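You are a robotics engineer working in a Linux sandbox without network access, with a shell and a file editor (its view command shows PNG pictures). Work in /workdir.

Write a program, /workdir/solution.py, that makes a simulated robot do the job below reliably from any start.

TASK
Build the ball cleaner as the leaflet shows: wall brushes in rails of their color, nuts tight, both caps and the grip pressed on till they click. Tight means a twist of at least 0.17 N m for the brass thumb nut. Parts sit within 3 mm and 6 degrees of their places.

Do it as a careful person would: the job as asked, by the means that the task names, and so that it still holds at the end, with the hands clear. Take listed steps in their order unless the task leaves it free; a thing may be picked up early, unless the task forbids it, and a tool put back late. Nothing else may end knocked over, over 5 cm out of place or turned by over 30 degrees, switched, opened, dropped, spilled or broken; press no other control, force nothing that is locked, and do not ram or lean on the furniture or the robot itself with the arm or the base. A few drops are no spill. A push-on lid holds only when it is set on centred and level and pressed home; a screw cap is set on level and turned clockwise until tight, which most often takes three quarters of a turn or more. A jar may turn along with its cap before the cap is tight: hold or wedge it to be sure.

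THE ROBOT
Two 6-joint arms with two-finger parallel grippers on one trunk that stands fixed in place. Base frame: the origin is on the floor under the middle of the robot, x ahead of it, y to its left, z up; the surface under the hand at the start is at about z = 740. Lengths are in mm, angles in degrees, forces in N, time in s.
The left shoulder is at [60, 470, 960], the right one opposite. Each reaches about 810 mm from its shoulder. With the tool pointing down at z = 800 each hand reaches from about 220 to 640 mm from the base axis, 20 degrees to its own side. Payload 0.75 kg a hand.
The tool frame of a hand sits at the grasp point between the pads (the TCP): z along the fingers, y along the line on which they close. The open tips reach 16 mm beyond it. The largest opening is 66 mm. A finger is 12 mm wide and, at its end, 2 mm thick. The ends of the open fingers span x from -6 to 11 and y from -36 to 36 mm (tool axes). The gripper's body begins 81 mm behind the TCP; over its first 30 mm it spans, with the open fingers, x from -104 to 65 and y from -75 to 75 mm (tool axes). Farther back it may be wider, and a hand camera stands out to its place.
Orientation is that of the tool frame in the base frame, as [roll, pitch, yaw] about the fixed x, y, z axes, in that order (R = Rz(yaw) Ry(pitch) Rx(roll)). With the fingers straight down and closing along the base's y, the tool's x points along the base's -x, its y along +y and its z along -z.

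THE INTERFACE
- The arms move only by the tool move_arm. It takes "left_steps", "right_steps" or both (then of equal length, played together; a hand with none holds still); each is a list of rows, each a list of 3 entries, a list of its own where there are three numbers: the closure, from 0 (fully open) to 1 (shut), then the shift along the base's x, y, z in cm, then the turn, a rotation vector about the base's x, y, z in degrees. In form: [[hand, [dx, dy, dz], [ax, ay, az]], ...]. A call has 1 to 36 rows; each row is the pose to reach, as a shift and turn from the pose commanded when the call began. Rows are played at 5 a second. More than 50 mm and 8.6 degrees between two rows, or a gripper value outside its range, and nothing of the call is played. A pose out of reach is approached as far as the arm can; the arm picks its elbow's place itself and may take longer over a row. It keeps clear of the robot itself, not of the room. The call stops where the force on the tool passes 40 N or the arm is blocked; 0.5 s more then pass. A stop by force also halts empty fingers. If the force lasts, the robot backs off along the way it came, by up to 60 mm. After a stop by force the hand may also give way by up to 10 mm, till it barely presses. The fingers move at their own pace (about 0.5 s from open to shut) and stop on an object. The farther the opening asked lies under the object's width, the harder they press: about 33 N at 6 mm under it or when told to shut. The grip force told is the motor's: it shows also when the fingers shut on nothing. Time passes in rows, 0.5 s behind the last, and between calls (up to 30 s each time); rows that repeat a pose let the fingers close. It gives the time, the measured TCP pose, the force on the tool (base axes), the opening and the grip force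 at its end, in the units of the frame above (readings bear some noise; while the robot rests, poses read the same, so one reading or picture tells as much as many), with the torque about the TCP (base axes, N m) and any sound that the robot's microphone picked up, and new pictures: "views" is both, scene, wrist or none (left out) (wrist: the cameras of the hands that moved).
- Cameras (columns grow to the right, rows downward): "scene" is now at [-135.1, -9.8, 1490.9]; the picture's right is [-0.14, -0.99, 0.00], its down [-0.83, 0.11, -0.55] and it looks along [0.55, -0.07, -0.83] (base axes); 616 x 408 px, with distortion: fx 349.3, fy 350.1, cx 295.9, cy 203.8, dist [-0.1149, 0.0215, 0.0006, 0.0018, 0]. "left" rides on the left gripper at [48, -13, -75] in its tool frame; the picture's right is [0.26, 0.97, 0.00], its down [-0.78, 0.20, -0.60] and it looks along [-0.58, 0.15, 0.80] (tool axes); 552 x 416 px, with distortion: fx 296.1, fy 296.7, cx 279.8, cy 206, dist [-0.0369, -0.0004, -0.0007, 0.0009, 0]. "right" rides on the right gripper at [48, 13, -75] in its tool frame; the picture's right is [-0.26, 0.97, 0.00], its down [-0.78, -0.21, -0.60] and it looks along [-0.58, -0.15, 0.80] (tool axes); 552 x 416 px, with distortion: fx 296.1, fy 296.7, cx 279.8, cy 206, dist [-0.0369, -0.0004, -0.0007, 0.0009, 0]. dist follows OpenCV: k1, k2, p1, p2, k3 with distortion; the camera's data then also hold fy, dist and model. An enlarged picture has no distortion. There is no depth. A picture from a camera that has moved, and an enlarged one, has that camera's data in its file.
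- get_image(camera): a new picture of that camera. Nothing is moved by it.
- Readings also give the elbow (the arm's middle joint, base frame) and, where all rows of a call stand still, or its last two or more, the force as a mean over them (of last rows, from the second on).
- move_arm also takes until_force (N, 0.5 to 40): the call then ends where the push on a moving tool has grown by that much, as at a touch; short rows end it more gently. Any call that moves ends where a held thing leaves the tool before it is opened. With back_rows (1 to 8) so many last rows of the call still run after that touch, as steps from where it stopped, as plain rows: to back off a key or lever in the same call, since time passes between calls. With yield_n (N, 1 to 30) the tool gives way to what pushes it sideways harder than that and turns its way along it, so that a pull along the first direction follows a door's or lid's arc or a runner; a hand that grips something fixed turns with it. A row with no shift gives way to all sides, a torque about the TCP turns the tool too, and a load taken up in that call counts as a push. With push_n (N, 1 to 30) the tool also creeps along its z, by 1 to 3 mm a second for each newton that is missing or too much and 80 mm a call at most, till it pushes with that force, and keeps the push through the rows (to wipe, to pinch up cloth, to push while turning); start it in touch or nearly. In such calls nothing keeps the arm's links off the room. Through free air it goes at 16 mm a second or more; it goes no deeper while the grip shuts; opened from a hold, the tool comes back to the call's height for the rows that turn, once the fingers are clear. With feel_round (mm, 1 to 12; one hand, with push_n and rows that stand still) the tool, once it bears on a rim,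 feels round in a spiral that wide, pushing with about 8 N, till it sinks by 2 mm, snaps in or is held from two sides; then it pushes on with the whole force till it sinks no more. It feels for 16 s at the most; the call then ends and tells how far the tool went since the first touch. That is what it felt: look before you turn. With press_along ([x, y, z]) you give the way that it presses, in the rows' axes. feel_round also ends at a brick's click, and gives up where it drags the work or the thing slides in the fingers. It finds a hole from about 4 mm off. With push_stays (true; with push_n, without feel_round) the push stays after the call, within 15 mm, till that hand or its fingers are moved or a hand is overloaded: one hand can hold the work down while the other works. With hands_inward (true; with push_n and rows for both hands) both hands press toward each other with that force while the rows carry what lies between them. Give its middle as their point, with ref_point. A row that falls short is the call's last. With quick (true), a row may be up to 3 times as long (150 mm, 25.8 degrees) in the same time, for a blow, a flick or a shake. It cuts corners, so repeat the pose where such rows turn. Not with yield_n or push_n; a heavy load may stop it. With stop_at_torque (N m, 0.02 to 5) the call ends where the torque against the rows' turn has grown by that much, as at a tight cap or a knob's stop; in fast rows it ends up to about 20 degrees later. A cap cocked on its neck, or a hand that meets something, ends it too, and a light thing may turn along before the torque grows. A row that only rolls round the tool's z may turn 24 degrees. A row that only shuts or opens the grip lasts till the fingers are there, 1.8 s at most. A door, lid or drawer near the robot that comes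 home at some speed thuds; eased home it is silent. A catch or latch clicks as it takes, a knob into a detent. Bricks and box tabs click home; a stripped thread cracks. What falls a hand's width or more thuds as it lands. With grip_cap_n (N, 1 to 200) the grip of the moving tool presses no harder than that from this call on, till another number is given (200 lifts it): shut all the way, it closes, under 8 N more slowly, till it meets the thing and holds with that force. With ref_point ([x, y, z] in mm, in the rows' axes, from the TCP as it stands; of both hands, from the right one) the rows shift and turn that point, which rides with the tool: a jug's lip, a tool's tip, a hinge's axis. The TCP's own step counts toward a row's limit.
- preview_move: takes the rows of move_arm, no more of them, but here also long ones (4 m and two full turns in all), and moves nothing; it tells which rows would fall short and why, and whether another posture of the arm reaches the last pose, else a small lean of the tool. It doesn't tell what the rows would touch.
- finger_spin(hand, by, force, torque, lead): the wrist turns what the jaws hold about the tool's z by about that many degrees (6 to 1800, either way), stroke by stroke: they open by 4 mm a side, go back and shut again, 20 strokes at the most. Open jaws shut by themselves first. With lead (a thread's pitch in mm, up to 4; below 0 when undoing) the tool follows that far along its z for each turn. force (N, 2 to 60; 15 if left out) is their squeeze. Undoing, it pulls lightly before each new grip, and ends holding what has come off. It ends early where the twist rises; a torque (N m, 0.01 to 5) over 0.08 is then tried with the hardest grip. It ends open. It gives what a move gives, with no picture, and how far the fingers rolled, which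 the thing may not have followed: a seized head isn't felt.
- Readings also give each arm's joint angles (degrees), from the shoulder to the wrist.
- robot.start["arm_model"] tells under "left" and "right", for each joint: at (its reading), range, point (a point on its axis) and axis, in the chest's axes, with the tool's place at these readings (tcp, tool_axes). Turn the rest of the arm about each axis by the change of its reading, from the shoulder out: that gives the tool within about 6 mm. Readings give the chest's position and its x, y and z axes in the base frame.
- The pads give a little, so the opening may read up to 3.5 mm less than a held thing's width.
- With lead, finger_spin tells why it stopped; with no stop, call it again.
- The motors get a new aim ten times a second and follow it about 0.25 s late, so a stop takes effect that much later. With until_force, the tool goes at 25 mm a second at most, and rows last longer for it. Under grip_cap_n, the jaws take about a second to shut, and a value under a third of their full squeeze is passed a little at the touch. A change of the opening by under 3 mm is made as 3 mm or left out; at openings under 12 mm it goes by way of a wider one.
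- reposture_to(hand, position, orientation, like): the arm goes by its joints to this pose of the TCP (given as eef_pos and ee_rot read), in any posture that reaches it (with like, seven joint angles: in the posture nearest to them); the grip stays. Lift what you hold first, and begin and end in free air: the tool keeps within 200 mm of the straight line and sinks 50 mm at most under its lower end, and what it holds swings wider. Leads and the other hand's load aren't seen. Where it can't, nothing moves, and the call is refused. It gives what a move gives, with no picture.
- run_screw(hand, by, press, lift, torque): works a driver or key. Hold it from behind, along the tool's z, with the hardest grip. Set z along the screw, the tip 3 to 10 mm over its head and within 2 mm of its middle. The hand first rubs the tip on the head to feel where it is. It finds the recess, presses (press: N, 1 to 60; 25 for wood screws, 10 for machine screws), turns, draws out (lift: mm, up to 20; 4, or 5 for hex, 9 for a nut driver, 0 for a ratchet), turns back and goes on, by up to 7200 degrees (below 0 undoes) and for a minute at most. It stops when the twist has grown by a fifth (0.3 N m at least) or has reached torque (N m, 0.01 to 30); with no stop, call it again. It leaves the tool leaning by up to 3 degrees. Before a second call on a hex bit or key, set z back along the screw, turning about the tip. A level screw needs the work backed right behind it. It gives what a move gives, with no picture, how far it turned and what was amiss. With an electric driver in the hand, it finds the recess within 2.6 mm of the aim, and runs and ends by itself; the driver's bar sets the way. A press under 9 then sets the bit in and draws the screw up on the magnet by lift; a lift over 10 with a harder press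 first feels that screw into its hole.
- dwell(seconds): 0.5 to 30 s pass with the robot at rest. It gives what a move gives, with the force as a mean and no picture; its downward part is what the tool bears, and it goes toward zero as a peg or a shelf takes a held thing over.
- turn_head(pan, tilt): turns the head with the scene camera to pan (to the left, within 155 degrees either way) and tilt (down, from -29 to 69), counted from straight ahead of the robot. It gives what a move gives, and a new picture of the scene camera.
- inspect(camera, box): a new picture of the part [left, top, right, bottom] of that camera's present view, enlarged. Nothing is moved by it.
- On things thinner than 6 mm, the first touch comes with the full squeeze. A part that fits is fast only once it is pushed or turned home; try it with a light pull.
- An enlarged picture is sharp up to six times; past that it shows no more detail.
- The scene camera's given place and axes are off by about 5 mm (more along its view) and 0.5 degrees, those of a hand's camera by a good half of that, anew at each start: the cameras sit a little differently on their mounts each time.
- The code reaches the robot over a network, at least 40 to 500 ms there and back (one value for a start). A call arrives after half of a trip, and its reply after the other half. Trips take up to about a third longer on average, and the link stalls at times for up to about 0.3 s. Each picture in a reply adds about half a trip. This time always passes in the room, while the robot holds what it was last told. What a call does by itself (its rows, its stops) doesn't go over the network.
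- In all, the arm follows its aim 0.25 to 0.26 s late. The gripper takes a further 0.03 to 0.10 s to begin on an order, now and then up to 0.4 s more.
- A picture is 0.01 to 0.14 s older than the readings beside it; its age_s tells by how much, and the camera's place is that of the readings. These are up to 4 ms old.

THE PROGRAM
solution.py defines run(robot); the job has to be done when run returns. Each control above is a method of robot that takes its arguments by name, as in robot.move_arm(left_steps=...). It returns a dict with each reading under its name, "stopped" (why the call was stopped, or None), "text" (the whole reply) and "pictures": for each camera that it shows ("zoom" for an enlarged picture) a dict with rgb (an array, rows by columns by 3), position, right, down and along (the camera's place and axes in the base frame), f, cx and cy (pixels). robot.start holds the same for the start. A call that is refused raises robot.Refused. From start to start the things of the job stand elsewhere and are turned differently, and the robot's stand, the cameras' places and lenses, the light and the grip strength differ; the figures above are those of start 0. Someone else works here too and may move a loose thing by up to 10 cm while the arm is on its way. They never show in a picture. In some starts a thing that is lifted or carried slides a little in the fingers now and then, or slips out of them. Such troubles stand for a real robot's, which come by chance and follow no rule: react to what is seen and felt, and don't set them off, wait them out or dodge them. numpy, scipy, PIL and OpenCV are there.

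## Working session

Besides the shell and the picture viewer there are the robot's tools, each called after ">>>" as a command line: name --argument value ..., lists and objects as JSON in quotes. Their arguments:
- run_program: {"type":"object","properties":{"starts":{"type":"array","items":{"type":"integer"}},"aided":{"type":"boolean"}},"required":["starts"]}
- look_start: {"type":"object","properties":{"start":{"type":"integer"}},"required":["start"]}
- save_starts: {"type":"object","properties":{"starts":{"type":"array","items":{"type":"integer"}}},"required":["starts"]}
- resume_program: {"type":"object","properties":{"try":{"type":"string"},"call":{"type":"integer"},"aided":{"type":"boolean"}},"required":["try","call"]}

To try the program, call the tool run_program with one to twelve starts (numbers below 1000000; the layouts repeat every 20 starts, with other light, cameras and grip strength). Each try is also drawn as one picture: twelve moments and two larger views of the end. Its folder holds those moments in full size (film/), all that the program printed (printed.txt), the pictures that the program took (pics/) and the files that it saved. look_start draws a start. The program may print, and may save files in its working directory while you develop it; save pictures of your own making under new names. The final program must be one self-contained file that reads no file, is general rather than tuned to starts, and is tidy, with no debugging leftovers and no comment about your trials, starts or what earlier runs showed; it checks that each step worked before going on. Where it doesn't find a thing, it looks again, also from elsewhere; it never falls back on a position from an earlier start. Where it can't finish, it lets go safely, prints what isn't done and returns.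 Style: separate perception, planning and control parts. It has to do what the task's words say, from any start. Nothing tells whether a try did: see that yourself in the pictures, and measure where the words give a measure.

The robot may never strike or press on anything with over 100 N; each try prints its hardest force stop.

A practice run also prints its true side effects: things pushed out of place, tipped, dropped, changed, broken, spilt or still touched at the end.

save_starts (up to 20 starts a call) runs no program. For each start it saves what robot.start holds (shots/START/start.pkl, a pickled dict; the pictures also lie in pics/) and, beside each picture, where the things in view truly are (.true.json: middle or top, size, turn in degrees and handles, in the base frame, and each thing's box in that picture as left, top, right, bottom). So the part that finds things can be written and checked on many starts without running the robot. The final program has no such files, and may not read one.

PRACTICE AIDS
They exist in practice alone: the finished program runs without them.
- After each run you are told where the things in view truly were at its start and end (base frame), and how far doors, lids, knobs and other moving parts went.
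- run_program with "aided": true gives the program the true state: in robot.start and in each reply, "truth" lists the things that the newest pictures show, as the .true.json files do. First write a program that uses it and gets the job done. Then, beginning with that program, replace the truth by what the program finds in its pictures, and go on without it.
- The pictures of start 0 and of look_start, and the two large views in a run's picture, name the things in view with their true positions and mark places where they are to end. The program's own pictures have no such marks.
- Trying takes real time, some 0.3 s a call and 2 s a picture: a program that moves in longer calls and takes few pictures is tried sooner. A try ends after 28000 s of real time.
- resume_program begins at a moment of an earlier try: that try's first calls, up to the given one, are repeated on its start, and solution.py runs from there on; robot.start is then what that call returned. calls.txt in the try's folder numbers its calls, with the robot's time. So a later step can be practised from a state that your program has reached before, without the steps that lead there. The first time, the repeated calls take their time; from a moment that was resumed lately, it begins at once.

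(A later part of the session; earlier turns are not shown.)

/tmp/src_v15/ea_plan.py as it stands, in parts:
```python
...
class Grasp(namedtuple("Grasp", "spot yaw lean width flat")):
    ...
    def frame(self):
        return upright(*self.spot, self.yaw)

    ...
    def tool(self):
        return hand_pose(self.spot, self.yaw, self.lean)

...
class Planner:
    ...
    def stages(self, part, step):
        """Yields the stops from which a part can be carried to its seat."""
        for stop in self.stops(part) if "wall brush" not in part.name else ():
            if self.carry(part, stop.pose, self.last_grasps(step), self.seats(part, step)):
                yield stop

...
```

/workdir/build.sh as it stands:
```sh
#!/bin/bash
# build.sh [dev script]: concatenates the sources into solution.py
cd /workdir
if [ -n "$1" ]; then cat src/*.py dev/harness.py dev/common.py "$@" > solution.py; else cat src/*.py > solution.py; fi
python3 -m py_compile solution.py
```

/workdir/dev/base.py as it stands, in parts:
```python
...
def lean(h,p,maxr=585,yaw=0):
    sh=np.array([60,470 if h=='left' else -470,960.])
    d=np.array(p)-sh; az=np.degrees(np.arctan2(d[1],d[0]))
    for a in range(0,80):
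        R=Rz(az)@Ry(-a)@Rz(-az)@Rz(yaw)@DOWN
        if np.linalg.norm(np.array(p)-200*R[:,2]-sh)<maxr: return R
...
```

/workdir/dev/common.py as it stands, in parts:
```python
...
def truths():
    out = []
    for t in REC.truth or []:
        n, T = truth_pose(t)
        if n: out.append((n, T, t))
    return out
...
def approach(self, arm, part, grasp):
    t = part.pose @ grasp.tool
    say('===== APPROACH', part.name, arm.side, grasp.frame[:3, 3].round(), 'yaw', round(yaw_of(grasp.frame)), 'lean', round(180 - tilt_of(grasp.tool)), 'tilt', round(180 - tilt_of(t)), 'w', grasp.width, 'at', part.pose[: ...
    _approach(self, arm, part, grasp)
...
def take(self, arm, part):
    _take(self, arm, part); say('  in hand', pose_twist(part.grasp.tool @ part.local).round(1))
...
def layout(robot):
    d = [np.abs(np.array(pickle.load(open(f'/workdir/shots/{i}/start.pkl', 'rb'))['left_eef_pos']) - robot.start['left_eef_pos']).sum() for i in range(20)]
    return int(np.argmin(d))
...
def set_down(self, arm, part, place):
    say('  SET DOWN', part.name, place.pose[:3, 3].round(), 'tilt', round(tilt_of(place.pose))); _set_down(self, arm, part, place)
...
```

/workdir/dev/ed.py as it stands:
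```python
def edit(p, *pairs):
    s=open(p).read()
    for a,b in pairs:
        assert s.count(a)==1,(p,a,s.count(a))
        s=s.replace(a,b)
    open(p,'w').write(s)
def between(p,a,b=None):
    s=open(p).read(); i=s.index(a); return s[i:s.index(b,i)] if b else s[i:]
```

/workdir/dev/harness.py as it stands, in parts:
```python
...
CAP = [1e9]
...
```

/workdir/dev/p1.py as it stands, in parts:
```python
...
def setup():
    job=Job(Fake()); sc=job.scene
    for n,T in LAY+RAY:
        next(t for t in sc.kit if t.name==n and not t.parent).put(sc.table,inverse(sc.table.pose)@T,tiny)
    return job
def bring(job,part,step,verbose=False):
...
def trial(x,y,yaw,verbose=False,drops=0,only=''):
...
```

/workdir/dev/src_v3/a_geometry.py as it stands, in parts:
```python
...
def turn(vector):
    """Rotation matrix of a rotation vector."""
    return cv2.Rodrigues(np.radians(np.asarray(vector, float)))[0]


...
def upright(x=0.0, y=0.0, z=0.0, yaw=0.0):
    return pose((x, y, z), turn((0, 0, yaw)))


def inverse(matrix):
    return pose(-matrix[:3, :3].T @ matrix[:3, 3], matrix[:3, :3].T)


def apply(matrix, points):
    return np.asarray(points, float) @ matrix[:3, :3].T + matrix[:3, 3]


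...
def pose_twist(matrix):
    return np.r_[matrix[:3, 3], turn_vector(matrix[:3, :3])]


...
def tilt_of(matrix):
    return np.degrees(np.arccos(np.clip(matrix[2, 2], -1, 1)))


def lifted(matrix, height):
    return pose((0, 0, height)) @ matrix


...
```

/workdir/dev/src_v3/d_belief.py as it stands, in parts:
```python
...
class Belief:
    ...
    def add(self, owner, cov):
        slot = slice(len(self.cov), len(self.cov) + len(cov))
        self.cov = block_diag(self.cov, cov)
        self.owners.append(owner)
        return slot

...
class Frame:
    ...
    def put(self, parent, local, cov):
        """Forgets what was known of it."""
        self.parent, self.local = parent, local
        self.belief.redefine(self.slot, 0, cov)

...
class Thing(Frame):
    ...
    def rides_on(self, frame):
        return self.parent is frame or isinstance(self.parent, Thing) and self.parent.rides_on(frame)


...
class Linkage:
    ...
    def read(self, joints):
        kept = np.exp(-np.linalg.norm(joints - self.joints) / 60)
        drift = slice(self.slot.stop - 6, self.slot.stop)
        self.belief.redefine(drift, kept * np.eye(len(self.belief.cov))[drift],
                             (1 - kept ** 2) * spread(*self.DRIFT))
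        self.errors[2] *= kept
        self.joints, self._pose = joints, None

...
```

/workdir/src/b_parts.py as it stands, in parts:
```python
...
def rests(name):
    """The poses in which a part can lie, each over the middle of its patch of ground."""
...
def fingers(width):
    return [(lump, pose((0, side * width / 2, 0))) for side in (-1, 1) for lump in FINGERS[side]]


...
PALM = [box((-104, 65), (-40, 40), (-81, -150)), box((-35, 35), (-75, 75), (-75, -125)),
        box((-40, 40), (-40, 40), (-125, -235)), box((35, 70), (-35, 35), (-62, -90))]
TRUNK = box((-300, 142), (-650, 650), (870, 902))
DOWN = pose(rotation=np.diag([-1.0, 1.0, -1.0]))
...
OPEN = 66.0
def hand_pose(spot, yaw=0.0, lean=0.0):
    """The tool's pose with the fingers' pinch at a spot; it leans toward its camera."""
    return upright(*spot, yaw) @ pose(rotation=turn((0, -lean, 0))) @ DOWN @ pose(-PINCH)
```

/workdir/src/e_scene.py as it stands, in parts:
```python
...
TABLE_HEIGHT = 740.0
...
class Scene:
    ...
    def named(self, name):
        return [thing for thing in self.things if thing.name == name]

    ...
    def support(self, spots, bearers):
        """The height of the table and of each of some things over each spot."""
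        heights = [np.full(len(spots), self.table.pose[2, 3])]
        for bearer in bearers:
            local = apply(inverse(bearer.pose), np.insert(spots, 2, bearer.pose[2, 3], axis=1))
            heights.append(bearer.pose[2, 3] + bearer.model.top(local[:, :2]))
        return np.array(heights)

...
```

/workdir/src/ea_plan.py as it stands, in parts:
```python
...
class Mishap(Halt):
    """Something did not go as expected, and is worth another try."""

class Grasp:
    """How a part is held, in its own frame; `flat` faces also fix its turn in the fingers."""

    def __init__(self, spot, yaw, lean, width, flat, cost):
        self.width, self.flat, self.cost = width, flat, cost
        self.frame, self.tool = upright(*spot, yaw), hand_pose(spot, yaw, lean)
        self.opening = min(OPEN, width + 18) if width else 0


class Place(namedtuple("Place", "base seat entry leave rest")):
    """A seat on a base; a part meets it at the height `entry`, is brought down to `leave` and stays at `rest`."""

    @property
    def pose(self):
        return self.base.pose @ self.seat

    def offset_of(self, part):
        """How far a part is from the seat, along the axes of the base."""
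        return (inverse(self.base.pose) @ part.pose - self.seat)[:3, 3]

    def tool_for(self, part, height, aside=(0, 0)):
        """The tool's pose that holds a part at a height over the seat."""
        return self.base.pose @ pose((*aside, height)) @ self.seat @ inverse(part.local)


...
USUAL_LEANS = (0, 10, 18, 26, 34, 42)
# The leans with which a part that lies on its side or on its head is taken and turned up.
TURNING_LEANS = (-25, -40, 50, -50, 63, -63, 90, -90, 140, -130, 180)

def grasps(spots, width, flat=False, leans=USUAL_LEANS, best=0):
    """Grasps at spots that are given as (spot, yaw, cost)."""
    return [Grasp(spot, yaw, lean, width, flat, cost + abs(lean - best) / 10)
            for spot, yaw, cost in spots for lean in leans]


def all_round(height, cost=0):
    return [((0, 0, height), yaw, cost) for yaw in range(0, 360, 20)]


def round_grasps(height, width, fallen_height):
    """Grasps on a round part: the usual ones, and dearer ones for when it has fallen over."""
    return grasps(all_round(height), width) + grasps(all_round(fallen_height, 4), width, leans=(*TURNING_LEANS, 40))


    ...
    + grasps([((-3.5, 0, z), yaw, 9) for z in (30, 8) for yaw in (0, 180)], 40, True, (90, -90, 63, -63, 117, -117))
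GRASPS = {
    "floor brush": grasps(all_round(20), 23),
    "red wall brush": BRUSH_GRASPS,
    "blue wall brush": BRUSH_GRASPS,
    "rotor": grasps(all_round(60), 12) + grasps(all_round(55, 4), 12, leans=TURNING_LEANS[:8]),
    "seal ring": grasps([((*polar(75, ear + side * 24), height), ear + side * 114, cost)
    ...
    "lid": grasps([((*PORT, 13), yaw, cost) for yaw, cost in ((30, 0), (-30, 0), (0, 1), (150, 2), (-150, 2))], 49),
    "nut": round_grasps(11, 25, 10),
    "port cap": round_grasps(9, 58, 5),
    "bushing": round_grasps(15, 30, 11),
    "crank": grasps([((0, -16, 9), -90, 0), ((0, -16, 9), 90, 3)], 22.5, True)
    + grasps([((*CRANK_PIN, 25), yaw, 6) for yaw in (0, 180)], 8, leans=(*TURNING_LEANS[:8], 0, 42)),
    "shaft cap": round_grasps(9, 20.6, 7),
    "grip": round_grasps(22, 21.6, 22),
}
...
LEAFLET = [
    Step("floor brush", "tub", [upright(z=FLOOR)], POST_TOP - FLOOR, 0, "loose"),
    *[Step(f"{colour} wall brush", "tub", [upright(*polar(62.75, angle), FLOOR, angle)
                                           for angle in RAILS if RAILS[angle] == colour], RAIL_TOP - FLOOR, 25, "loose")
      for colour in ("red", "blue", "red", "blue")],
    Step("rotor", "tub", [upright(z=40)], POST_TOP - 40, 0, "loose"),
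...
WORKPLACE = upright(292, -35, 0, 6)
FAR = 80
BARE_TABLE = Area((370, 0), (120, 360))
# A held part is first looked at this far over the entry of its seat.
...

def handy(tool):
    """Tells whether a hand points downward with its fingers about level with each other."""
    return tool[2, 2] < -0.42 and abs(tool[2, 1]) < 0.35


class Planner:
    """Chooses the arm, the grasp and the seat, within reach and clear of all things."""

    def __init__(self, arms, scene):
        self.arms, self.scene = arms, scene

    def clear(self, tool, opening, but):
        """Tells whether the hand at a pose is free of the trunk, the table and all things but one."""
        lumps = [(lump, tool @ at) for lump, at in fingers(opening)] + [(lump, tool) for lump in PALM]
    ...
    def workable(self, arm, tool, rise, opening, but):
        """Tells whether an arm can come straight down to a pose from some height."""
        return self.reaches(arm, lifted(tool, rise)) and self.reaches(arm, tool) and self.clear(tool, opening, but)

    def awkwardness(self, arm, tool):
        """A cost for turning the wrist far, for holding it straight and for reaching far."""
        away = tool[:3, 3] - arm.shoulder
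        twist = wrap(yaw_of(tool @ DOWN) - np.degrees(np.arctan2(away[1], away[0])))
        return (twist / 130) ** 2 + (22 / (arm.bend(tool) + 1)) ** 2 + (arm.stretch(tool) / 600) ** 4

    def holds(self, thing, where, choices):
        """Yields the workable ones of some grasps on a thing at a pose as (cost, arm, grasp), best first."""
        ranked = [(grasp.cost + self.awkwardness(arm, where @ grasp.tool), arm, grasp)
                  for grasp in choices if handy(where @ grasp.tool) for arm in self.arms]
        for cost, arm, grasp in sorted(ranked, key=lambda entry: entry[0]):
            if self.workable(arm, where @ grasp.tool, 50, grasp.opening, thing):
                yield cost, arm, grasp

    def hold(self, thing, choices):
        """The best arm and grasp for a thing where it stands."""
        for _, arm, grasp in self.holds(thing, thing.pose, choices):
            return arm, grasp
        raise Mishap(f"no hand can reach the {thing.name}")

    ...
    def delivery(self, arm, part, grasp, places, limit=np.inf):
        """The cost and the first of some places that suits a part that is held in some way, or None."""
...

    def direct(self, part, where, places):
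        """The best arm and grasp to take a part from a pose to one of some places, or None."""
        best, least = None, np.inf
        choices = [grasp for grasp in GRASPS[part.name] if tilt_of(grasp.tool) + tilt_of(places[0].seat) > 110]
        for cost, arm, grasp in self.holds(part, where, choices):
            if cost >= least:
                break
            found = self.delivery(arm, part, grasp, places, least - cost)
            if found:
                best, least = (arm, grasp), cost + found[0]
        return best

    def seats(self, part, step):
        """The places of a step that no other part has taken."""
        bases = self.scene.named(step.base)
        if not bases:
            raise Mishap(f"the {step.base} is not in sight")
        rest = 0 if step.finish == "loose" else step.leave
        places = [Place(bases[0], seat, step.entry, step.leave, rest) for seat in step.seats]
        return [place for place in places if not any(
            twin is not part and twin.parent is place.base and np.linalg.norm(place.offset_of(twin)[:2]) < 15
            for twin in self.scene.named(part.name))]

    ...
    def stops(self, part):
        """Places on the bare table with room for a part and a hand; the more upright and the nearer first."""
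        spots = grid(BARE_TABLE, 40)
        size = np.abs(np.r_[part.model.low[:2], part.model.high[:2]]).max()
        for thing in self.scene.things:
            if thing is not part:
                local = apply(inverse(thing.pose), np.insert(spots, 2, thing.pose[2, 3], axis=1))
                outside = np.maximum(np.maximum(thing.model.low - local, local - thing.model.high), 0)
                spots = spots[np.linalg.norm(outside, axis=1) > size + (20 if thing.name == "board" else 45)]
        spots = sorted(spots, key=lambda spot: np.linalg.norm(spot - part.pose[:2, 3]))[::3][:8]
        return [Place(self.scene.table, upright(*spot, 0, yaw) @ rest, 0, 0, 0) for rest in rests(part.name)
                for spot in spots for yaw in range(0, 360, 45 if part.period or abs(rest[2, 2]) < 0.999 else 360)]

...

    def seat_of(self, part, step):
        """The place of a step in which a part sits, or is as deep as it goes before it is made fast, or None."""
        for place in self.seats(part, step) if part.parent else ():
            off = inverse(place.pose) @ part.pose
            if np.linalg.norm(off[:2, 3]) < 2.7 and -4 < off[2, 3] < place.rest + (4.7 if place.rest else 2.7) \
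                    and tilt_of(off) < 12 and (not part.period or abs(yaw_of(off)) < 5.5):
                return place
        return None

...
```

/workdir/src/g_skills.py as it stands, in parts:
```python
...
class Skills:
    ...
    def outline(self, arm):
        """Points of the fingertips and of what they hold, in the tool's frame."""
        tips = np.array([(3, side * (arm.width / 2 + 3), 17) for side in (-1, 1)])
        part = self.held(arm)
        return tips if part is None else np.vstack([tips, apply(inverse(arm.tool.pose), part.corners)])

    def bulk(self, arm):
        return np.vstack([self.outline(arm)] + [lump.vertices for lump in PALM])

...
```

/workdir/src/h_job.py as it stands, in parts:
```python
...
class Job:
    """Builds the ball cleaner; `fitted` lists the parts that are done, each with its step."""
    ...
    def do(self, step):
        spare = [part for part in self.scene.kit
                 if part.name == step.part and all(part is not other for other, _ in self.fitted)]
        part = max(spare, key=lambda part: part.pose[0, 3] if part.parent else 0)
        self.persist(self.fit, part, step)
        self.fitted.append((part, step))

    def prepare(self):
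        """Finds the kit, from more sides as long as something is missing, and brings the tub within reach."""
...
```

View /tmp/m.jpg

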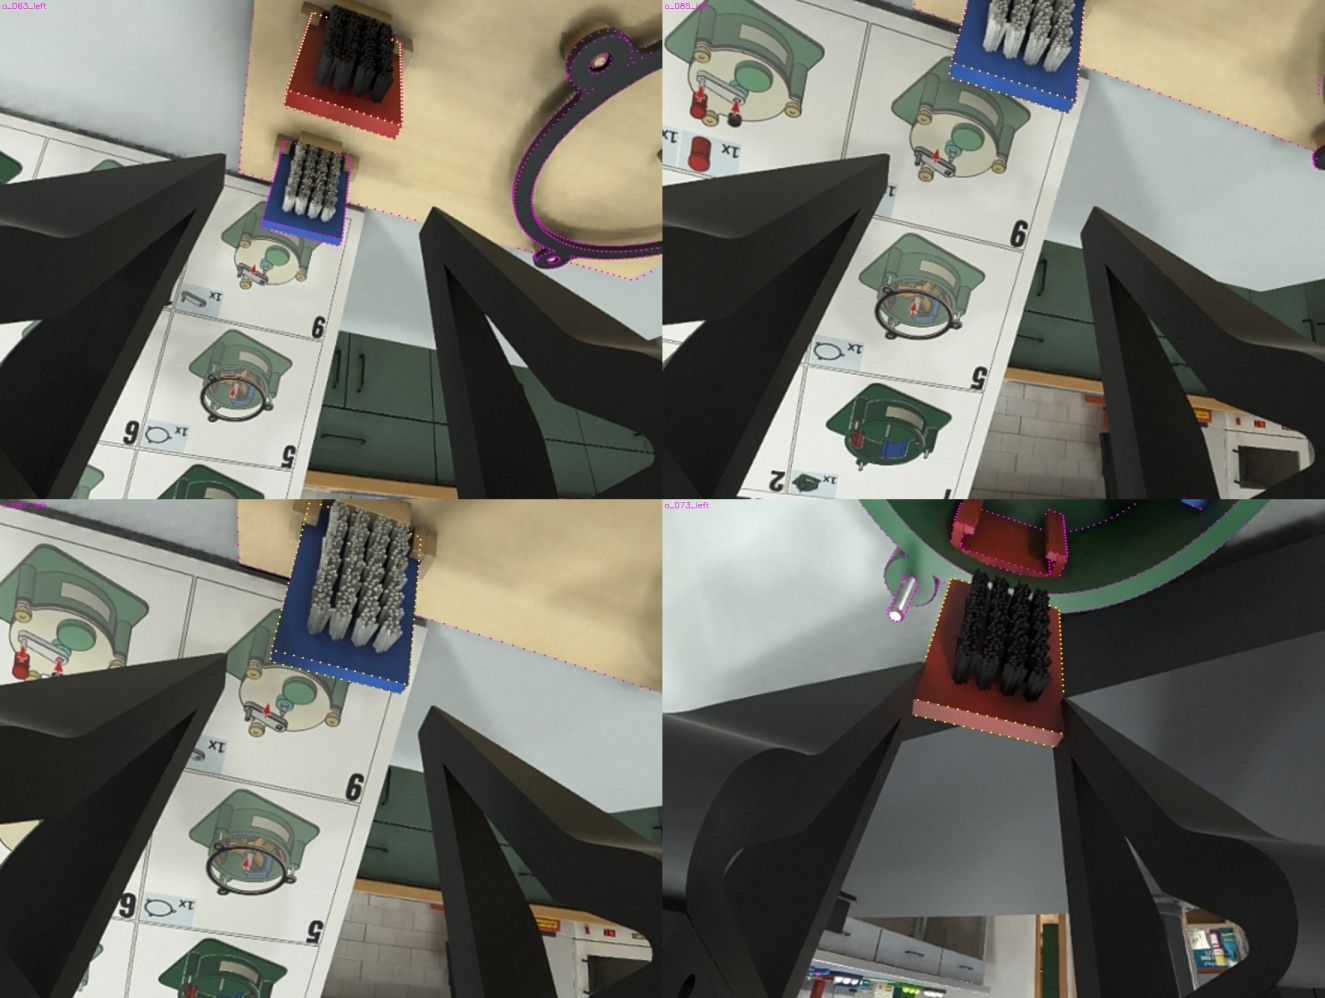

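```bash
cd /workdir; cat > dev/x10.py <<'EOF'
def main(robot):
    k = layout(robot); job = Job(robot); CAP[0] = 400
    Job.fetch = lambda *a: None
    job.prepare()
    parts = sorted([t for t in job.scene.things if 'wall' in t.name], key=lambda t: t.pose[0, 3])
    for i, (part, tilt) in enumerate(zip(parts, ((0, 2, 4, -2), (1, 3, 6, -21))[k % 2])):
        try:
            arm = job.body.left; grasp = Grasp((-1, 0, 55), 0, 18 + 8 * (i > 1), 40, True, 0)
            job.skills.approach(arm, part, grasp); job.skills.take(arm, part)
            seat = upright(330, 60 + 80 * i, 0, 0) @ pose(rotation=turn((0, tilt, 0)))
            seat = lifted(seat, -apply(seat, part.model.hull)[:, 2].min())
            job.skills.set_down(arm, part, Place(job.scene.table, seat, 0, 0, 0))
        except Halt as h: print('H', h)
        for n, p, t in truths():
            if 'wall' in n and abs(p[1, 3] - 60 - 80 * i) < 45 and p[0, 3] < 400: print(tilt, t['centre'], t.get('tilt'), t['foot_top_z'], 'belief', pose_twist(part.pose).round(1))
EOF
./build.sh dev/x10.py
```

```text
(no output)
```

>>> run_program --starts '[0,1]' --aided true

```text
start 0: the program ran to its end; ended at 146 s after 79 calls; force stops 0; side effects: none; picture: runs/022_start0/film.png
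truly, at the start (base frame, mm): ball cleaner tub middle [515.0, 11.0, 791.0], turned -94.0 degrees; round floor brush middle [605.0, 362.0, 761.0], turned -90.0 degrees; red wall brush middle [460.0, 185.0, 779.0], turned -90.0 degrees; red wall brush middle [600.0, 185.0, 779.0], turned -90.0 degrees; blue wall brush middle [530.0, 185.0, 779.0], turned -90.0 degrees; blue wall brush middle [670.0, 185.0, 779.0], turned -90.0 degrees; paddle rotor middle [473.0, 291.0, 793.0], turned -30.0 degrees; seal ring middle [615.0, 362.0, 763.0], turned -90.0 degrees; teal bushing middle [472.0, 405.0, 758.0], turned -90.0 degrees; ball cleaner lid middle [615.0, -342.0, 769.0], turned -90.0 degrees; crank arm middle [465.0, -275.0, 767.0], turned -90.0 degrees; brass thumb nut middle [675.0, -155.0, 757.0], turned -90.0 degrees; brass thumb nut middle [610.0, -155.0, 757.0], turned -90.0 degrees; brass thumb nut middle [545.0, -155.0, 757.0], turned -90.0 degrees; green port cap middle [472.0, -168.0, 755.0], turned -90.0 degrees; black shaft cap middle [530.0, -218.0, 757.0], turned -90.0 degrees
truly, at the end (base frame, mm): ball cleaner tub middle [515.0, 11.0, 791.0], turned -94.0 degrees; round floor brush middle [604.0, 363.0, 761.0], turned -90.0 degrees; red wall brush middle [304.0, 57.0, 748.0], turned -90.0 degrees; red wall brush middle [299.0, 219.0, 748.0], turned -90.0 degrees; blue wall brush middle [306.0, 137.0, 748.0], turned -90.0 degrees; blue wall brush middle [307.0, 297.0, 748.0], turned -90.0 degrees; paddle rotor middle [472.0, 292.0, 793.0], turned -30.0 degrees; seal ring middle [615.0, 362.0, 763.0], turned -90.0 degrees; ball cleaner lid middle [615.0, -342.0, 769.0], turned -90.0 degrees; crank arm middle [465.0, -275.0, 767.0], turned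 -90.0 degrees; brass thumb nut middle [675.0, -155.0, 757.0], turned -90.0 degrees; brass thumb nut middle [610.0, -155.0, 757.0], turned -90.0 degrees; brass thumb nut middle [545.0, -155.0, 757.0], turned -90.0 degrees; green port cap middle [472.0, -168.0, 755.0], turned -90.0 degrees; black shaft cap middle [530.0, -218.0, 757.0], turned -90.0 degrees; red crank grip middle [470.0, -390.0, 769.0], turned -90.0 degrees
H the red wall brush is not where it was
0 [304.0, 57.0, 748.0] 90 [740.0, 756.0] belief [330.   60.  739.3  -0.    0.   -0. ]
H the blue wall brush is not where it was
2 [306.0, 137.0, 748.0] 90 [740.0, 756.0] belief [330.  140.  739.7   0.    2.   -0. ]
H the red wall brush is not where it was
4 [299.0, 219.0, 748.0] 90 [740.0, 756.0] belief [330.  220.  739.8   0.    4.   -0. ]
H the blue wall brush is not where it was
-2 [307.0, 297.0, 748.0] 90 [740.0, 756.0] belief [330.  300.  739.9   0.   -2.   -0. ]

start 1: the program ran to its end; ended at 144 s after 85 calls; force stops 0; side effects: none; picture: runs/022_start1/film.png
truly, at the start (base frame, mm): ball cleaner tub middle [493.0, 20.0, 791.0], turned -96.0 degrees; round floor brush middle [605.0, 362.0, 761.0], turned -90.0 degrees; red wall brush middle [460.0, 185.0, 779.0], turned -90.0 degrees; red wall brush middle [600.0, 185.0, 779.0], turned -90.0 degrees; blue wall brush middle [530.0, 185.0, 779.0], turned -90.0 degrees; blue wall brush middle [670.0, 185.0, 779.0], turned -90.0 degrees; paddle rotor middle [473.0, 291.0, 793.0], turned -30.0 degrees; seal ring middle [615.0, 362.0, 763.0], turned -90.0 degrees; teal bushing middle [472.0, 405.0, 758.0], turned -90.0 degrees; ball cleaner lid middle [615.0, -342.0, 769.0], turned -90.0 degrees; crank arm middle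 [465.0, -275.0, 767.0], turned -90.0 degrees; brass thumb nut middle [675.0, -155.0, 757.0], turned -90.0 degrees; brass thumb nut middle [610.0, -155.0, 757.0], turned -90.0 degrees; brass thumb nut middle [545.0, -155.0, 757.0], turned -90.0 degrees; green port cap middle [472.0, -168.0, 755.0], turned -90.0 degrees; black shaft cap middle [530.0, -218.0, 757.0], turned -90.0 degrees
truly, at the end (base frame, mm): ball cleaner tub middle [493.0, 20.0, 791.0], turned -96.0 degrees; round floor brush middle [601.0, 364.0, 761.0], turned -91.0 degrees; red wall brush middle [298.0, 63.0, 748.0], turned -90.0 degrees; red wall brush middle [295.0, 226.0, 748.0], turned -90.0 degrees; blue wall brush middle [305.0, 141.0, 748.0], turned -90.0 degrees; blue wall brush middle [312.0, 299.0, 748.0], turned -90.0 degrees; paddle rotor middle [468.0, 295.0, 793.0], turned -31.0 degrees; seal ring middle [611.0, 364.0, 763.0], turned -91.0 degrees; teal bushing middle [468.0, 409.0, 758.0], turned -91.0 degrees; ball cleaner lid middle [615.0, -342.0, 769.0], turned -90.0 degrees; crank arm middle [465.0, -275.0, 767.0], turned -90.0 degrees; brass thumb nut middle [675.0, -155.0, 757.0], turned -90.0 degrees; brass thumb nut middle [610.0, -155.0, 757.0], turned -90.0 degrees; brass thumb nut middle [545.0, -155.0, 757.0], turned -90.0 degrees; green port cap middle [472.0, -168.0, 755.0], turned -90.0 degrees; black shaft cap middle [530.0, -218.0, 757.0], turned -90.0 degrees
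H the red wall brush is not where it was
1 [298.0, 63.0, 748.0] 90 [740.0, 756.0] belief [330.   60.  740.3   0.    1.   -0. ]
3 [305.0, 141.0, 748.0] 90 [740.0, 756.0] belief [325.5 142.2 731.1  11.    4.5  -4. ]
H the red wall brush is not where it was
6 [295.0, 226.0, 748.0] 90 [740.0, 756.0] belief [330.  220.  739.7  -0.    6.    0. ]
H the blue wall brush is not where it was
-21 [312.0, 299.0, 748.0] 90 [740.0, 756.0] belief [330. 300. 741.  -0. -21.   0.]
```

```bash
cd /workdir; cat > dev/p5.py <<'EOF'
exec(open('dev/p1.py').read())
trial(290,-36,5,drops=int(sys.argv[1]),only=sys.argv[2] if sys.argv[2:] else '')
EOF
timeout 570 python3 dev/p5.py 5 | cut -c1-260
```

```text
Traceback (most recent call last):
  File "/workdir/dev/p5.py", line 1, in <module>
    exec(open('dev/p1.py').read())
    ~~~~^^^^^^^^^^^^^^^^^^^^^^^^^^
  File "<string>", line 52, in <module>
TypeError: __main__.trial() argument after * must be an iterable, not int
```

```bash
cd /workdir; sed -n 51,60p dev/p1.py; sed -i "s/^exec(open('dev\/p1.py').read())/exec('\\\\n'.join(open('dev\/p1.py').read().split('\\\\n')[:50]))/" dev/p5.py; cat dev/p5.py; timeout 570 python3 dev/p5.py 5 | cut -c1-300
```

```text
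    if verbose: print([(a.side,s.round()) for a,g,s in P.lookouts([np.array(s,float) for s in ((x,y),(x+140,y),(x,y+140),(x,y-140),(570,300),(570,-280),(680,0),(700,400))])])
for a in sys.argv[1:]: trial(*eval(a))
exec('\n'.join(open('dev/p1.py').read().split('\n')[:50]))
trial(290,-36,5,drops=int(sys.argv[1]),only=sys.argv[2] if sys.argv[2:] else '')
floor brush      rest 0: l0 l0 l0 l0 l0
red wall brush   rest 90: FAIL(552,155,h24 R0 C7 RC0) FAIL(543,116,h24 R4 C15 RC0) FAIL(636,132,h24 R8 C2 RC0) l-90*90,r-40 l117*90,l50
red wall brush   rest 90: FAIL(551,86,h24 R12 C8 RC0) FAIL(573,101,h24 R12 C6 RC0) FAIL(546,153,h24 R4 C11 RC0) l117*90,r-40 l117*90[4s],r-40
blue wall brush  rest 90: FAIL(547,55,h24 R13 C10 RC0) FAIL(543,130,h24 R4 C0 RC0) l-63*90,l-40 FAIL(624,109,h24 R10 C6 RC0) l-90*90,r-40
blue wall brush  rest 90: FAIL(586,220,h24 R4 C7 RC0) l-90*90,l-63 FAIL(433,-41,h24 R3 C13 RC0) l90*90,l-63 l-90*90,l-63
red wall brush   rest 90: l-90*90,l50 l-50*90,l50 l90*90,l50 FAIL(304,88,h24 R21 C0 RC0) FAIL(423,-1,h24 R2 C8 RC0)
red wall brush   rest 90: FAIL(484,127,h24 R17 C2 RC0) l90*90,r-40 l-90*90,r-40 l117*90[6s],r-50 l117*90,r-40
blue wall brush  rest 90: FAIL(457,192,h24 R17 C13 RC13) FAIL(443,57,h24 R14 C16 RC14) FAIL(605,167,h24 R5 C20 RC4) FAIL(500,166,h24 R21 C17 RC17) FAIL(471,70,h24 R20 C17 RC13)
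blue wall brush  rest 90: l90*90,l-63 l42 l-63 l90*90,l-63 l63*90,l50
rotor            rest 0: l0 l0 l0 l0 l0
rotor            rest 108: l-50*0,l0 l-63*0,l0 l-90*108,l-63*0,l0 l90*108,l-63*0,l0 l-63*0,l0
rotor            rest 108: FAIL(400,267,h18 R14 C0 RC0) l63*0,l0 l90*108,l-63*0,l0 l-63*0,l0 l90*108,l-63*0,l0
rotor            rest 108: FAIL(398,245,h18 R9 C0 RC0) l-63 l-50 FAIL(401,157,h18 R14 C0 RC0) l90*108,l-63
seal ring        rest 0: l0 l0 l0 l10 l26
lid              rest 0: r0 r10 r0 r0 r18
nut              rest 0: r34 r26 r10 r10 r34
nut              rest 51: r18 r90*51,r42 FAIL(636,-125,h51 R2 C21 RC0) r42 r-63
nut              rest 90: r-50 FAIL(597,-96,h38 R4 C11 RC0) FAIL(593,-196,h38 R2 C5 RC0) r140*90,r90*51,r50 r90*51,r42
nut              rest 180: r140*90,l-40 FAIL(649,-73,h54 R2 C45 RC0) r-130*90,l-40 r140*90,l-40 r-130*90,r63
nut              rest 0: r0 FAIL(477,-117,h234 R119 C2 RC0) r18 FAIL(571,-116,h234 R55 C8 RC0) l18
nut              rest 51: r-40 FAIL(571,-168,h51 R7 C6 RC0) FAIL(507,-105,h51 R11 C9 RC0) r34 r18
nut              rest 90: r90*51,r42 r90*51,r42 r90*51,r42 FAIL(560,-109,h38 R20 C2 RC0) r-63
nut              rest 180: r140*90,l-40 r180*180,r-130*90,r90*51,r42 FAIL(502,-118,h54 R27 C1 RC0) FAIL(579,-125,h54 R8 C36 RC0) FAIL(411,-50,h54 R36 C7 RC0)
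nut              rest 0: r0 r0 r0 r10 r10
nut              rest 51: r-40 r50*0,r0 r-63*51,r18 FAIL(399,-40,h51 R23 C6 RC0) r18
nut              rest 90: r-90*51,r42 r-63*51,r18 r-63*51,r42 r-50*51[3s],r42 FAIL(491,-102,h38 R18 C1 RC0)
nut              rest 180: r180*180,r-130*90,r90*51,r42 r180*180,r-130*90,r90*51,r42 r-130*90,r-50*51,r18 r180*180,r-130*90,r90*51[4s],r18 r-130*90,r-50*51,r18
port cap         rest 0: r0 r0 r0 r0 r34
port cap         rest 90: r50 r50 r-63*90,r50 r50 r50
port cap         rest 180: r140*90[6s],r50 r-130*90[4s],r42 r140*90,l42 r-130*90[3s],r42 FAIL(474,-114,h54 R32 C0 RC0)
bushing          rest 0: l0 l0 l0 l0 l0
bushing          rest 50: l10 l18 l42*0,l0 l0 l26
bushing          rest 90: l50*0,l0 l63*50,l10 l63*50,l10 l-90*50,l34 l50*0,l0
bushing          rest 180: FAIL(429,328,h54 R41 C0 RC0) l-130*90,l50*0,l0 l-130*90,l-40*0,l0 l-130*90,l50*0,l0 l140*90,l50*0,l0
crank            rest 0: r0 r0 r0 r0 r0
crank            rest 90: r50 r-50*0,r0 FAIL(366,-201,h9 R4 C0 RC0) r-90*90,r50 r63*0,r0
crank            rest 90: r-90*90,r-40 r-50 r90*90,r-40 r50 r63*0,r0
grip             rest 0: r0 r0 r0 r0 r0
grip             rest 87: r50 r90*87,r50 r-90*87,r50 r-90*87,r50 r50
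shaft cap        rest 0: r0 r0 r0 r0 r0
shaft cap        rest 90: FAIL(453,-36,h38 R13 C4 RC0) r-90*90,r50 r90*90,r-50 r-50 FAIL(430,-161,h38 R32 C0 RC0)
shaft cap        rest 180: r-130*90,l-40 r-130*90,l-40 r140*90,r-63 r-130*90,r-63 r140*90,r-40
290 -36 5 l15 l15 r34 r0 l0 l18 l34 l18 l18 l0 l0 r0 r34 (r0) r18 (r0) r0 (l0) r0 (r0) l0 r0 r0 (r0) r0 (r0)
```

```bash
cd /workdir; cat > dev/p6.py <<'EOF'
# how often a fallen part can be taken at all: python3 dev/p6.py COUNT only [patch.py]
exec('\n'.join(open('dev/p1.py').read().split('\n')[:50]))
if sys.argv[3:]: exec(open(sys.argv[3]).read())
def fallen(job,part,home,rest,rng):
    sc=job.scene
    while True:
        s=0.04 if rng.random()<0.5 else rng.uniform(0,0.5); spot=home[:2,3]*(1-s)+s*np.array([290,-36])+rng.normal(0,28,2)
        part.put(None,home,tiny)
        T=upright(*spot,0,rng.uniform(0,360))@rest; pts=apply(T,part.model.points)
        h=sc.support(pts[:,:2],sc.bearers).max(0)
        if np.ptp(h)>2: continue
        T=lifted(T,h.max()); pts=apply(T,part.model.points)
        if any(o.name!='board' and np.any(np.all((apply(inverse(o.pose),pts)>o.model.low)&(apply(inverse(o.pose),pts)<o.model.high),axis=1)) for o in sc.things): continue
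        part.put(sc.table,inverse(sc.table.pose)@T,tiny); return
def sweep_parts(test,count,only):
    job=setup(); sc=job.scene; P=job.planner; tub=sc.tub; tub.put(sc.table,upright(290,-36,0,5),tiny); rng=np.random.default_rng(1)
    for step in LEAFLET:
        part=max([p for p in sc.named(step.part) if not p.rides_on(tub)],key=lambda p:p.pose[0,3]); home=part.local.copy()
        for rest in rests(part.name) if any(o in part.name for o in only.split(',')) else ():
            res=[]; t=time.time()
            for i in range(count): fallen(job,part,home,rest,rng); res.append(test(job,part,step))
            print(f'{part.name:16s} rest {tilt_of(rest):3.0f}: {np.mean([bool(r) and "FAIL" not in r and "LOOP" not in r for r in res]):.2f} {time.time()-t:.0f}s',' '.join(r for r in res if len(r)>1),flush=True)
        part.put(sc.table,home,tiny); bring(job,part,step)
def takeable(job,part,step):
    return '+' if next(job.planner.holds(part,part.pose,GRASPS[part.name]),None) else ''
def brought(job,part,step): return ','.join(bring(job,part,step))
sweep_parts(brought if sys.argv[1][0]=='b' else takeable,int(sys.argv[1].lstrip('b')),sys.argv[2])
EOF
timeout 570 python3 dev/p6.py 40 wall,nut,cap,bush,crank,grip,rotor
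```

```text
red wall brush   rest  90: 0.42 1s 
red wall brush   rest  90: 0.65 1s 
blue wall brush  rest  90: 0.47 1s 
blue wall brush  rest  90: 0.45 1s 
red wall brush   rest  90: 0.95 2s 
red wall brush   rest  90: 0.90 1s 
blue wall brush  rest  90: 1.00 1s 
blue wall brush  rest  90: 0.97 1s 
rotor            rest   0: 1.00 1s 
rotor            rest 108: 1.00 1s 
rotor            rest 108: 0.97 1s 
rotor            rest 108: 0.97 2s 
nut              rest   0: 0.97 1s 
nut              rest  51: 0.45 1s 
nut              rest  90: 0.50 1s 
nut              rest 180: 0.75 1s 
nut              rest   0: 0.97 2s 
nut              rest  51: 0.78 1s 
nut              rest  90: 0.72 2s 
nut              rest 180: 0.88 1s 
nut              rest   0: 1.00 1s 
nut              rest  51: 0.93 2s 
nut              rest  90: 0.85 2s 
nut              rest 180: 0.97 2s 
port cap         rest   0: 1.00 1s 
port cap         rest  90: 1.00 2s 
port cap         rest 180: 1.00 2s 
bushing          rest   0: 1.00 1s 
bushing          rest  50: 1.00 1s 
bushing          rest  90: 1.00 2s 
bushing          rest 180: 1.00 1s 
crank            rest   0: 1.00 0s 
crank            rest  90: 0.93 1s 
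crank            rest  90: 0.93 1s 
grip             rest   0: 1.00 1s 
grip             rest  87: 1.00 2s 
shaft cap        rest   0: 1.00 1s 
shaft cap        rest  90: 0.97 2s 
shaft cap        rest 180: 1.00 1s 
```

```bash
cd /workdir; cat > /tmp/pa.py <<'EOF'
MODE=os.environ['M']
def mk(frame,lean,width,opening):
    g=Grasp((0,0,0),0,lean,width,True,9); g.frame=frame; g.tool=frame@g.tool; g.opening=min(66,width+opening); return g
op=10 if 'c' in MODE else 18
RX=lambda a:pose(rotation=turn((a,0,0)))
L=[90+d for d in (0,14,-14,27,-27,34,-34,40,-40,47,-47)] if 'a' in MODE else [90,63,117,50,130]
L=L+[-l for l in L]
B=[mk(upright(-3.5,0,z,yaw),l,40,op) for z in (54,30,8) for yaw in (0,180) for l in L]
N=[mk(upright(0,0,10,yaw),l,25,op) for yaw in range(0,360,20) for l in L+[180,160,-160,147,-147,25,-25,-12,-40,-33]]
if 'b' in MODE:
    B+=[mk(upright(-3.5,0,30,yaw)@RX(90),l,60,op) for yaw in range(0,360,10) for l in (0,)]
    B+=[mk(upright(-3.5,0,30,yaw)@RX(-90),l,60,op) for yaw in range(0,360,10) for l in (0,)]
    N+=[mk(upright(0,0,8.5,yaw)@RX(s),0,17,op) for yaw in range(0,360,10) for s in (90,-90)]
if 'd' in MODE:
    B+=[mk(upright(-3.5,0,30)@RX(s)@upright(yaw=yaw),l,48,18) for yaw in (0,180) for l in L for s in (-25,25)]
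for n in GRASPS:
    if 'wall' in n: GRASPS[n]=GRASPS[n]+B
GRASPS['nut']=GRASPS['nut']+N
EOF
for m in a ac b abc acd; do echo $m; M=$m timeout 570 python3 dev/p6.py 40 wall,nut /tmp/pa.py | awk '{printf "%s ", $(NF-1)} END {print ""}'; done
```

```text
a
0.55 0.80 0.70 0.60 0.95 0.93 1.00 0.97 0.97 0.53 0.57 0.93 1.00 0.70 0.68 1.00 1.00 0.90 0.95 1.00 
ac
0.60 0.80 0.70 0.60 0.97 0.95 1.00 0.97 0.97 0.60 0.68 0.93 1.00 0.82 0.85 1.00 1.00 0.97 0.97 1.00 
b
0.62 0.80 0.80 0.75 1.00 1.00 1.00 1.00 0.97 0.50 0.72 0.88 1.00 0.68 0.90 1.00 1.00 0.90 0.97 1.00 
abc
0.75 0.85 0.88 0.82 1.00 1.00 1.00 1.00 0.97 0.60 0.82 0.93 1.00 0.82 0.97 1.00 1.00 0.97 1.00 1.00 
acd
0.78 0.88 0.78 0.78 1.00 1.00 1.00 1.00 0.97 0.60 0.68 0.93 1.00 0.82 0.85 1.00 1.00 0.97 0.97 1.00 
```

```bash
cd /workdir; cat > /tmp/e.py <<'EOF'
exec(open('dev/ed.py').read())
P='src/ea_plan.py'
edit(P,
 (between(P,'class Grasp:','class Place('),
  '''class Grasp:
    """How a part is held: the fingers close along the y of a frame on it, and lean about that.

    `flat` faces also fix its turn in the fingers. Dear grasps open less, to get into tight places.
    """

    def __init__(self, frame, lean, width, flat, cost):
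        self.width, self.flat, self.cost = width, flat, cost
        self.frame, self.tool = frame, frame @ hand_pose((0, 0, 0), 0, lean)
        self.opening = min(OPEN, width + (18 if cost < 7.5 else 11)) if width else 0


'''),
 (between(P,'# The leans with which','def grasps('),
  '''# A part that lies on its side or on its head is taken and turned up with any lean.
ANY_LEANS = range(-180, 180, 10)
SIDE_LEANS = (-90, -63, -50, -40, -25, 50, 63, 90)


'''),
 ('return [Grasp(spot, yaw, lean, width, flat,','return [Grasp(upright(*spot, yaw), lean, width, flat,'),
 (between(P,'def round_grasps(','GRASPS = {\n    "floor'),
  '''def end_grasps(spot, length, step):
    """Grasps across the length of a part that lies on its side."""
    return [Grasp(upright(*spot, yaw) @ pose(rotation=turn((side, 0, 0))), 0, length, True, 16)
            for yaw in range(10, 370, step) for side in (-90, 90)]


def round_grasps(height, width, fallen_height, length):
    """Grasps on a round part: the usual ones, and dearer ones for when it has fallen over."""
    return grasps(all_round(height), width) + grasps(all_round(fallen_height, 4), width, leans=ANY_LEANS) \\
        + end_grasps((0, 0, length / 2), length, 20)


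BRUSH_GRASPS = grasps([((-1, 0, 55), 0, 0), ((1, 0, 55), 180, 3)], 40, True, (-20, -10, *USUAL_LEANS), 18) \\
    + grasps([((-3.5, 0, z), yaw, 6) for z in (54, 6) for yaw in (0, 180)], 40, True, ANY_LEANS[4:-3]) \\
    + end_grasps((-3.5, 0, 30), 60, 10)
'''),
 ('grasps(all_round(55, 4), 12, leans=TURNING_LEANS[:8])','grasps(all_round(55, 4), 12, leans=SIDE_LEANS)'),
 ('round_grasps(11, 25, 10)','round_grasps(11, 25, 10, 17)'),
 ('round_grasps(9, 58, 5)','round_grasps(9, 58, 5, 13)'),
 ('round_grasps(15, 30, 11)','round_grasps(15, 30, 11, 19)'),
 ('round_grasps(9, 20.6, 7)','round_grasps(9, 20.6, 7, 15.5)'),
 ('round_grasps(22, 21.6, 22)','round_grasps(22, 21.6, 22, 40)'),
 ('leans=(*TURNING_LEANS[:8], 0, 42)','leans=ANY_LEANS[4:-3]'),
 ('''class Planner:''','''def style(thing, arm, grasp):
    """What matters of a hold: with a round thing, not the side from which it is taken."""
    return arm, grasp if thing.period else (grasp.width, *grasp.tool[2].round(2))


class Planner:'''),
 (between(P,'        """Yields the workable ones','    def hold('),
  '''        """Yields the workable styles of some grasps on a thing at a pose as (cost, arm, grasp), best first."""
        ranked = [(grasp.cost + self.awkwardness(arm, where @ grasp.tool), arm, grasp)
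                  for grasp in choices if handy(where @ grasp.tool) for arm in self.arms]
        found = set()
        for cost, arm, grasp in sorted(ranked, key=lambda entry: entry[0]):
            if style(thing, arm, grasp) not in found \\
                    and self.workable(arm, where @ grasp.tool, 50, grasp.opening, thing):
                found.add(style(thing, arm, grasp))
                yield cost, arm, grasp

'''),
 (between(P,'    def direct(','    def seats('),
  '''    def direct(self, part, places):
        """The best arm and grasp to take a part to one of some places, or None."""
        best, least = None, np.inf
        for cost, arm, grasp in self.holds(part, part.pose, GRASPS[part.name]):
            if cost >= least:
                break
            found = self.delivery(arm, part, grasp, places, least - cost)
            if found:
                best, least = (arm, grasp), cost + found[0]
        return best

'''),
 ('''with room for a part and a hand; the more upright and the nearer first."""''','''with room for a part and a hand, spread all over it."""'''),
 (between(P,'        spots = sorted(spots, key=lambda spot: np.linalg.norm(spot - part.pose','    def seat_of('),
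  '''        apart = []
        for spot in sorted(spots, key=lambda spot: abs(spot[1] - WORKPLACE[1, 3])):
            if all(np.linalg.norm(spot - other) > 75 for other in apart):
                apart.append(spot)
        return [Place(self.scene.table, upright(*spot, 0, yaw) @ rest, 0, 0, 0) for rest in rests(part.name)
                for spot in apart for yaw in range(0, 360, 45 if part.period or abs(rest[2, 2]) < 0.999 else 360)]

    def detours(self, part, places):
        """How dear it is to get a part to some places over stops: from each style of hold, and from each stop.

        The stops are given with the cheapest first.
        """
        stops = self.stops(part)
        links, onward, costs = [], {}, np.full(len(stops), np.inf)
        for i, stop in enumerate(stops):
            for cost, arm, grasp in self.holds(part, stop.pose, GRASPS[part.name]):
                held = style(part, arm, grasp)
                links.append((i, cost, held))
                if held not in onward:
                    onward[held] = (self.delivery(arm, part, grasp, places) or [np.inf])[0]
        for i, cost, held in links * 5:
            costs[i] = min(costs[i], cost + onward[held])
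            onward[held] = min(onward[held], costs[i] + STOP_COST)
        return onward, [stops[i] for i in np.argsort(costs, kind="stable")]

    def pick(self, part, step):
        """The arm and the grasp that take a part to its seat, or else to a stop on the way there."""
        places = self.seats(part, step)
        best = self.direct(part, places)
        if best is None:
            onward = self.detours(part, places)[0]
            cost, *best = min([(cost + onward.get(style(part, arm, grasp), np.inf), arm, grasp)
                               for cost, arm, grasp in self.holds(part, part.pose, GRASPS[part.name])],
                              key=lambda entry: entry[0], default=[np.inf])
            if cost == np.inf:
                raise Mishap(f"no hand can bring the {part.name} to its place")
        return best

    def place(self, arm, part, places):
        """Where to bring a held part: to one of some places if its grasp will do, else to a stop."""
        found = self.delivery(arm, part, part.grasp, places)
        for stop in [] if found else self.detours(part, places)[1] if places else self.stops(part):
            found = found or self.delivery(arm, part, part.grasp, [stop])
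        if not found:
            raise Mishap(f"there is no place to set the {part.name} down")
        return found[1]

'''),
 ('FAR = 80\n','FAR, STOP_COST = 80, 5\n'))
EOF
python3 /tmp/e.py; sed -i 's/print(f.{part.name:16s} rest {tilt_of(rest):3.0f}/print(f'"'"'{part.name:16s} rest {tilt_of(rest):3.0f}/' dev/p6.py
(timeout 570 python3 dev/p6.py b3 wall > /tmp/o1.txt &) ; timeout 570 python3 dev/p6.py b2 nut,rotor,crank | cut -c1-250; cat /tmp/o1.txt | cut -c1-300
```

```text
rotor            rest   0: 1.00 0s l0 l0
rotor            rest 108: 1.00 353s l63*0[185s],l0 l-63*0[167s],l0
red wall brush   rest  90: 0.67 292s l-50*90[119s],r-40 l80*90[119s],r-40 FAIL(608,165,h77 R30 C9 RC0)
```

```bash
cd /workdir; pkill -f p6.py; cat > /tmp/e.py <<'EOF'
exec(open('dev/ed.py').read())
P='src/ea_plan.py'
edit(P,
 (between(P,'def handy(tool):','def style('),
  '''def handy(tool):
    """Tells whether a hand points downward, with its fingers about level with each other and its body over the table."""
    return tool[2, 2] < -0.42 and abs(tool[2, 1]) < 0.35 and apply(tool, PALM_CORNERS)[:, 2].min() > TABLE_HEIGHT - 6


'''),
 (between(P,'    def detours(','    def seat_of('),
  '''    def stages(self, part, places):
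        """Yields the stops from which a part gets on to some places: in one move, then in two, and so on."""
        stops, choices = self.stops(part), GRASPS[part.name]
        styles = {style(part, arm, grasp): (arm, grasp) for arm in self.arms for grasp in choices}
        while places:
            onward = {key for key, (arm, grasp) in styles.items() if self.delivery(arm, part, grasp, places)}
            useful = [grasp for grasp in choices if any(style(part, arm, grasp) in onward for arm in self.arms)]
            places, farther = [], []
            for stop in stops:
                if any(style(part, *hold[1:]) in onward for hold in self.holds(part, stop.pose, useful)):
                    places.append(stop)
                    yield stop
                else:
                    farther.append(stop)
            stops, styles = farther, {key: hold for key, hold in styles.items() if key not in onward}

    def detour(self, part, holds, places):
        """One of some arms and grasps, and a stop on the way to some places; with no places, any stop will do."""
        for stop in () if not holds else self.stages(part, places) if places else self.stops(part):
            for arm, grasp in holds:
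                found = self.delivery(arm, part, grasp, [stop])
                if found:
                    return arm, grasp, found[1]
        raise Mishap(f"no hand can bring the {part.name} to its place")

    def pick(self, part, step):
        """The arm and the grasp that take a part to its seat, or else to a stop on the way there."""
        places = self.seats(part, step)
        return self.direct(part, places) or self.detour(
            part, [hold[1:] for hold in self.holds(part, part.pose, GRASPS[part.name])], places)[:2]

    def place(self, arm, part, places):
        """Where to bring a held part: to one of some places if its grasp will do, else to a stop."""
        found = self.delivery(arm, part, part.grasp, places)
        return found[1] if found else self.detour(part, [(arm, part.grasp)], places)[2]

'''),
 ('FAR, STOP_COST = 80, 5\n','FAR = 80\n'))
edit('src/b_parts.py',('TRUNK = box','PALM_CORNERS = np.vstack([lump.vertices for lump in PALM])\nTRUNK = box'))
edit('src/g_skills.py',('np.vstack([self.outline(arm)] + [lump.vertices for lump in PALM])','np.vstack([self.outline(arm), PALM_CORNERS])'))
EOF
python3 /tmp/e.py; (timeout 570 python3 dev/p6.py b4 wall > /tmp/o1.txt &) ; timeout 560 python3 dev/p6.py b3 nut,rotor,crank | cut -c1-250; cat /tmp/o1.txt | cut -c1-300
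```

```text
rotor            rest   0: 1.00 1s l0 l0 l0
rotor            rest 108: 1.00 10s l63*0,r10 l-63*0[4s],l0 l-63*0[3s],r10
rotor            rest 108: 1.00 74s l-90*108[21s],l-63*0,r18 l-90*108[22s],l-63*0,r18 l-90*108[21s],l-63*0,r18
rotor            rest 108: 1.00 17s l63 l90*108[8s],l-63 l-90*108[9s],l-63
nut              rest   0: 1.00 0s r0 r10 r34
nut              rest  51: 0.67 0s r10 FAIL(641,-67,h78 R0 C54 RC0) r-20
nut              rest  90: 1.00 14s r120*90[13s],l-40 r-60 r-50
nut              rest 180: 1.00 78s r-130*90[18s],r-50 r-130*90[18s],r-50 r-140*180[28s],l-130*90[14s],r-50
nut              rest   0: 1.00 0s r0 r10 r10
nut              rest  51: 1.00 2s r70*51,r50 r42 r60
nut              rest  90: 1.00 7s r-60 r100*51[7s],r-50 r-50
nut              rest 180: 1.00 104s r-150*180[29s],l-130*90[14s],r-50 r-150*180[29s],l-130*90[14s],r-50 r-130*90[18s],r-50
nut              rest   0: 1.00 0s r0 r0 r0
nut              rest  51: 1.00 0s r18 r34 r18
nut              rest  90: 1.00 7s r-70*51,l0 r-70*51,l0 r70*51,l0
nut              rest 180: 1.00 59s r140*90[20s],r-40 r-130*90[20s],r-40 r-130*90[20s],r-40
crank            rest   0: 1.00 0s r0 r0 r0
crank            rest  90: 1.00 2s r50 r-40*0,r0 r50
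crank            rest  90: 1.00 6s r60 r70*90[6s],r-50 r-60
red wall brush   rest  90: 0.75 8s l-50*90,l50 l80*90,l50 FAIL(608,165,h61 R24 C9 RC0) l90*90,l50
red wall brush   rest  90: 0.75 14s l90*90[6s],r-40 l-50*90[6s],r-40 r-40 FAIL(590,155,h71 R34 C14 RC0)
blue wall brush  rest  90: 1.00 6s l60 l90*90,l50 l-60*90,l-40 l90*90,l60
blue wall brush  rest  90: 0.75 6s l-80*90[5s],l60 l-60 l-50 FAIL(589,148,h71 R3 C27 RC0)
red wall brush   rest  90: 1.00 5s l-70*90,l50 l-60*90,l50 l-60*90,l50 l50
red wall brush   rest  90: 1.00 15s l120*90,r-50 l100*90[5s],r-40 l120*90,r-50 l-40*90[5s],r-40
blue wall brush  rest  90: 0.00 39s FAIL(435,56,h60 R40 C44 RC31) FAIL(503,162,h61 R30 C57 RC27) FAIL(462,194,h61 R43 C53 RC36) FAIL(563,199,h61 R35 C52 RC32)
blue wall brush  rest  90: 1.00 5s l-80*90,l-50 l-70*90,l-50 l42 l70*90,l-50
```

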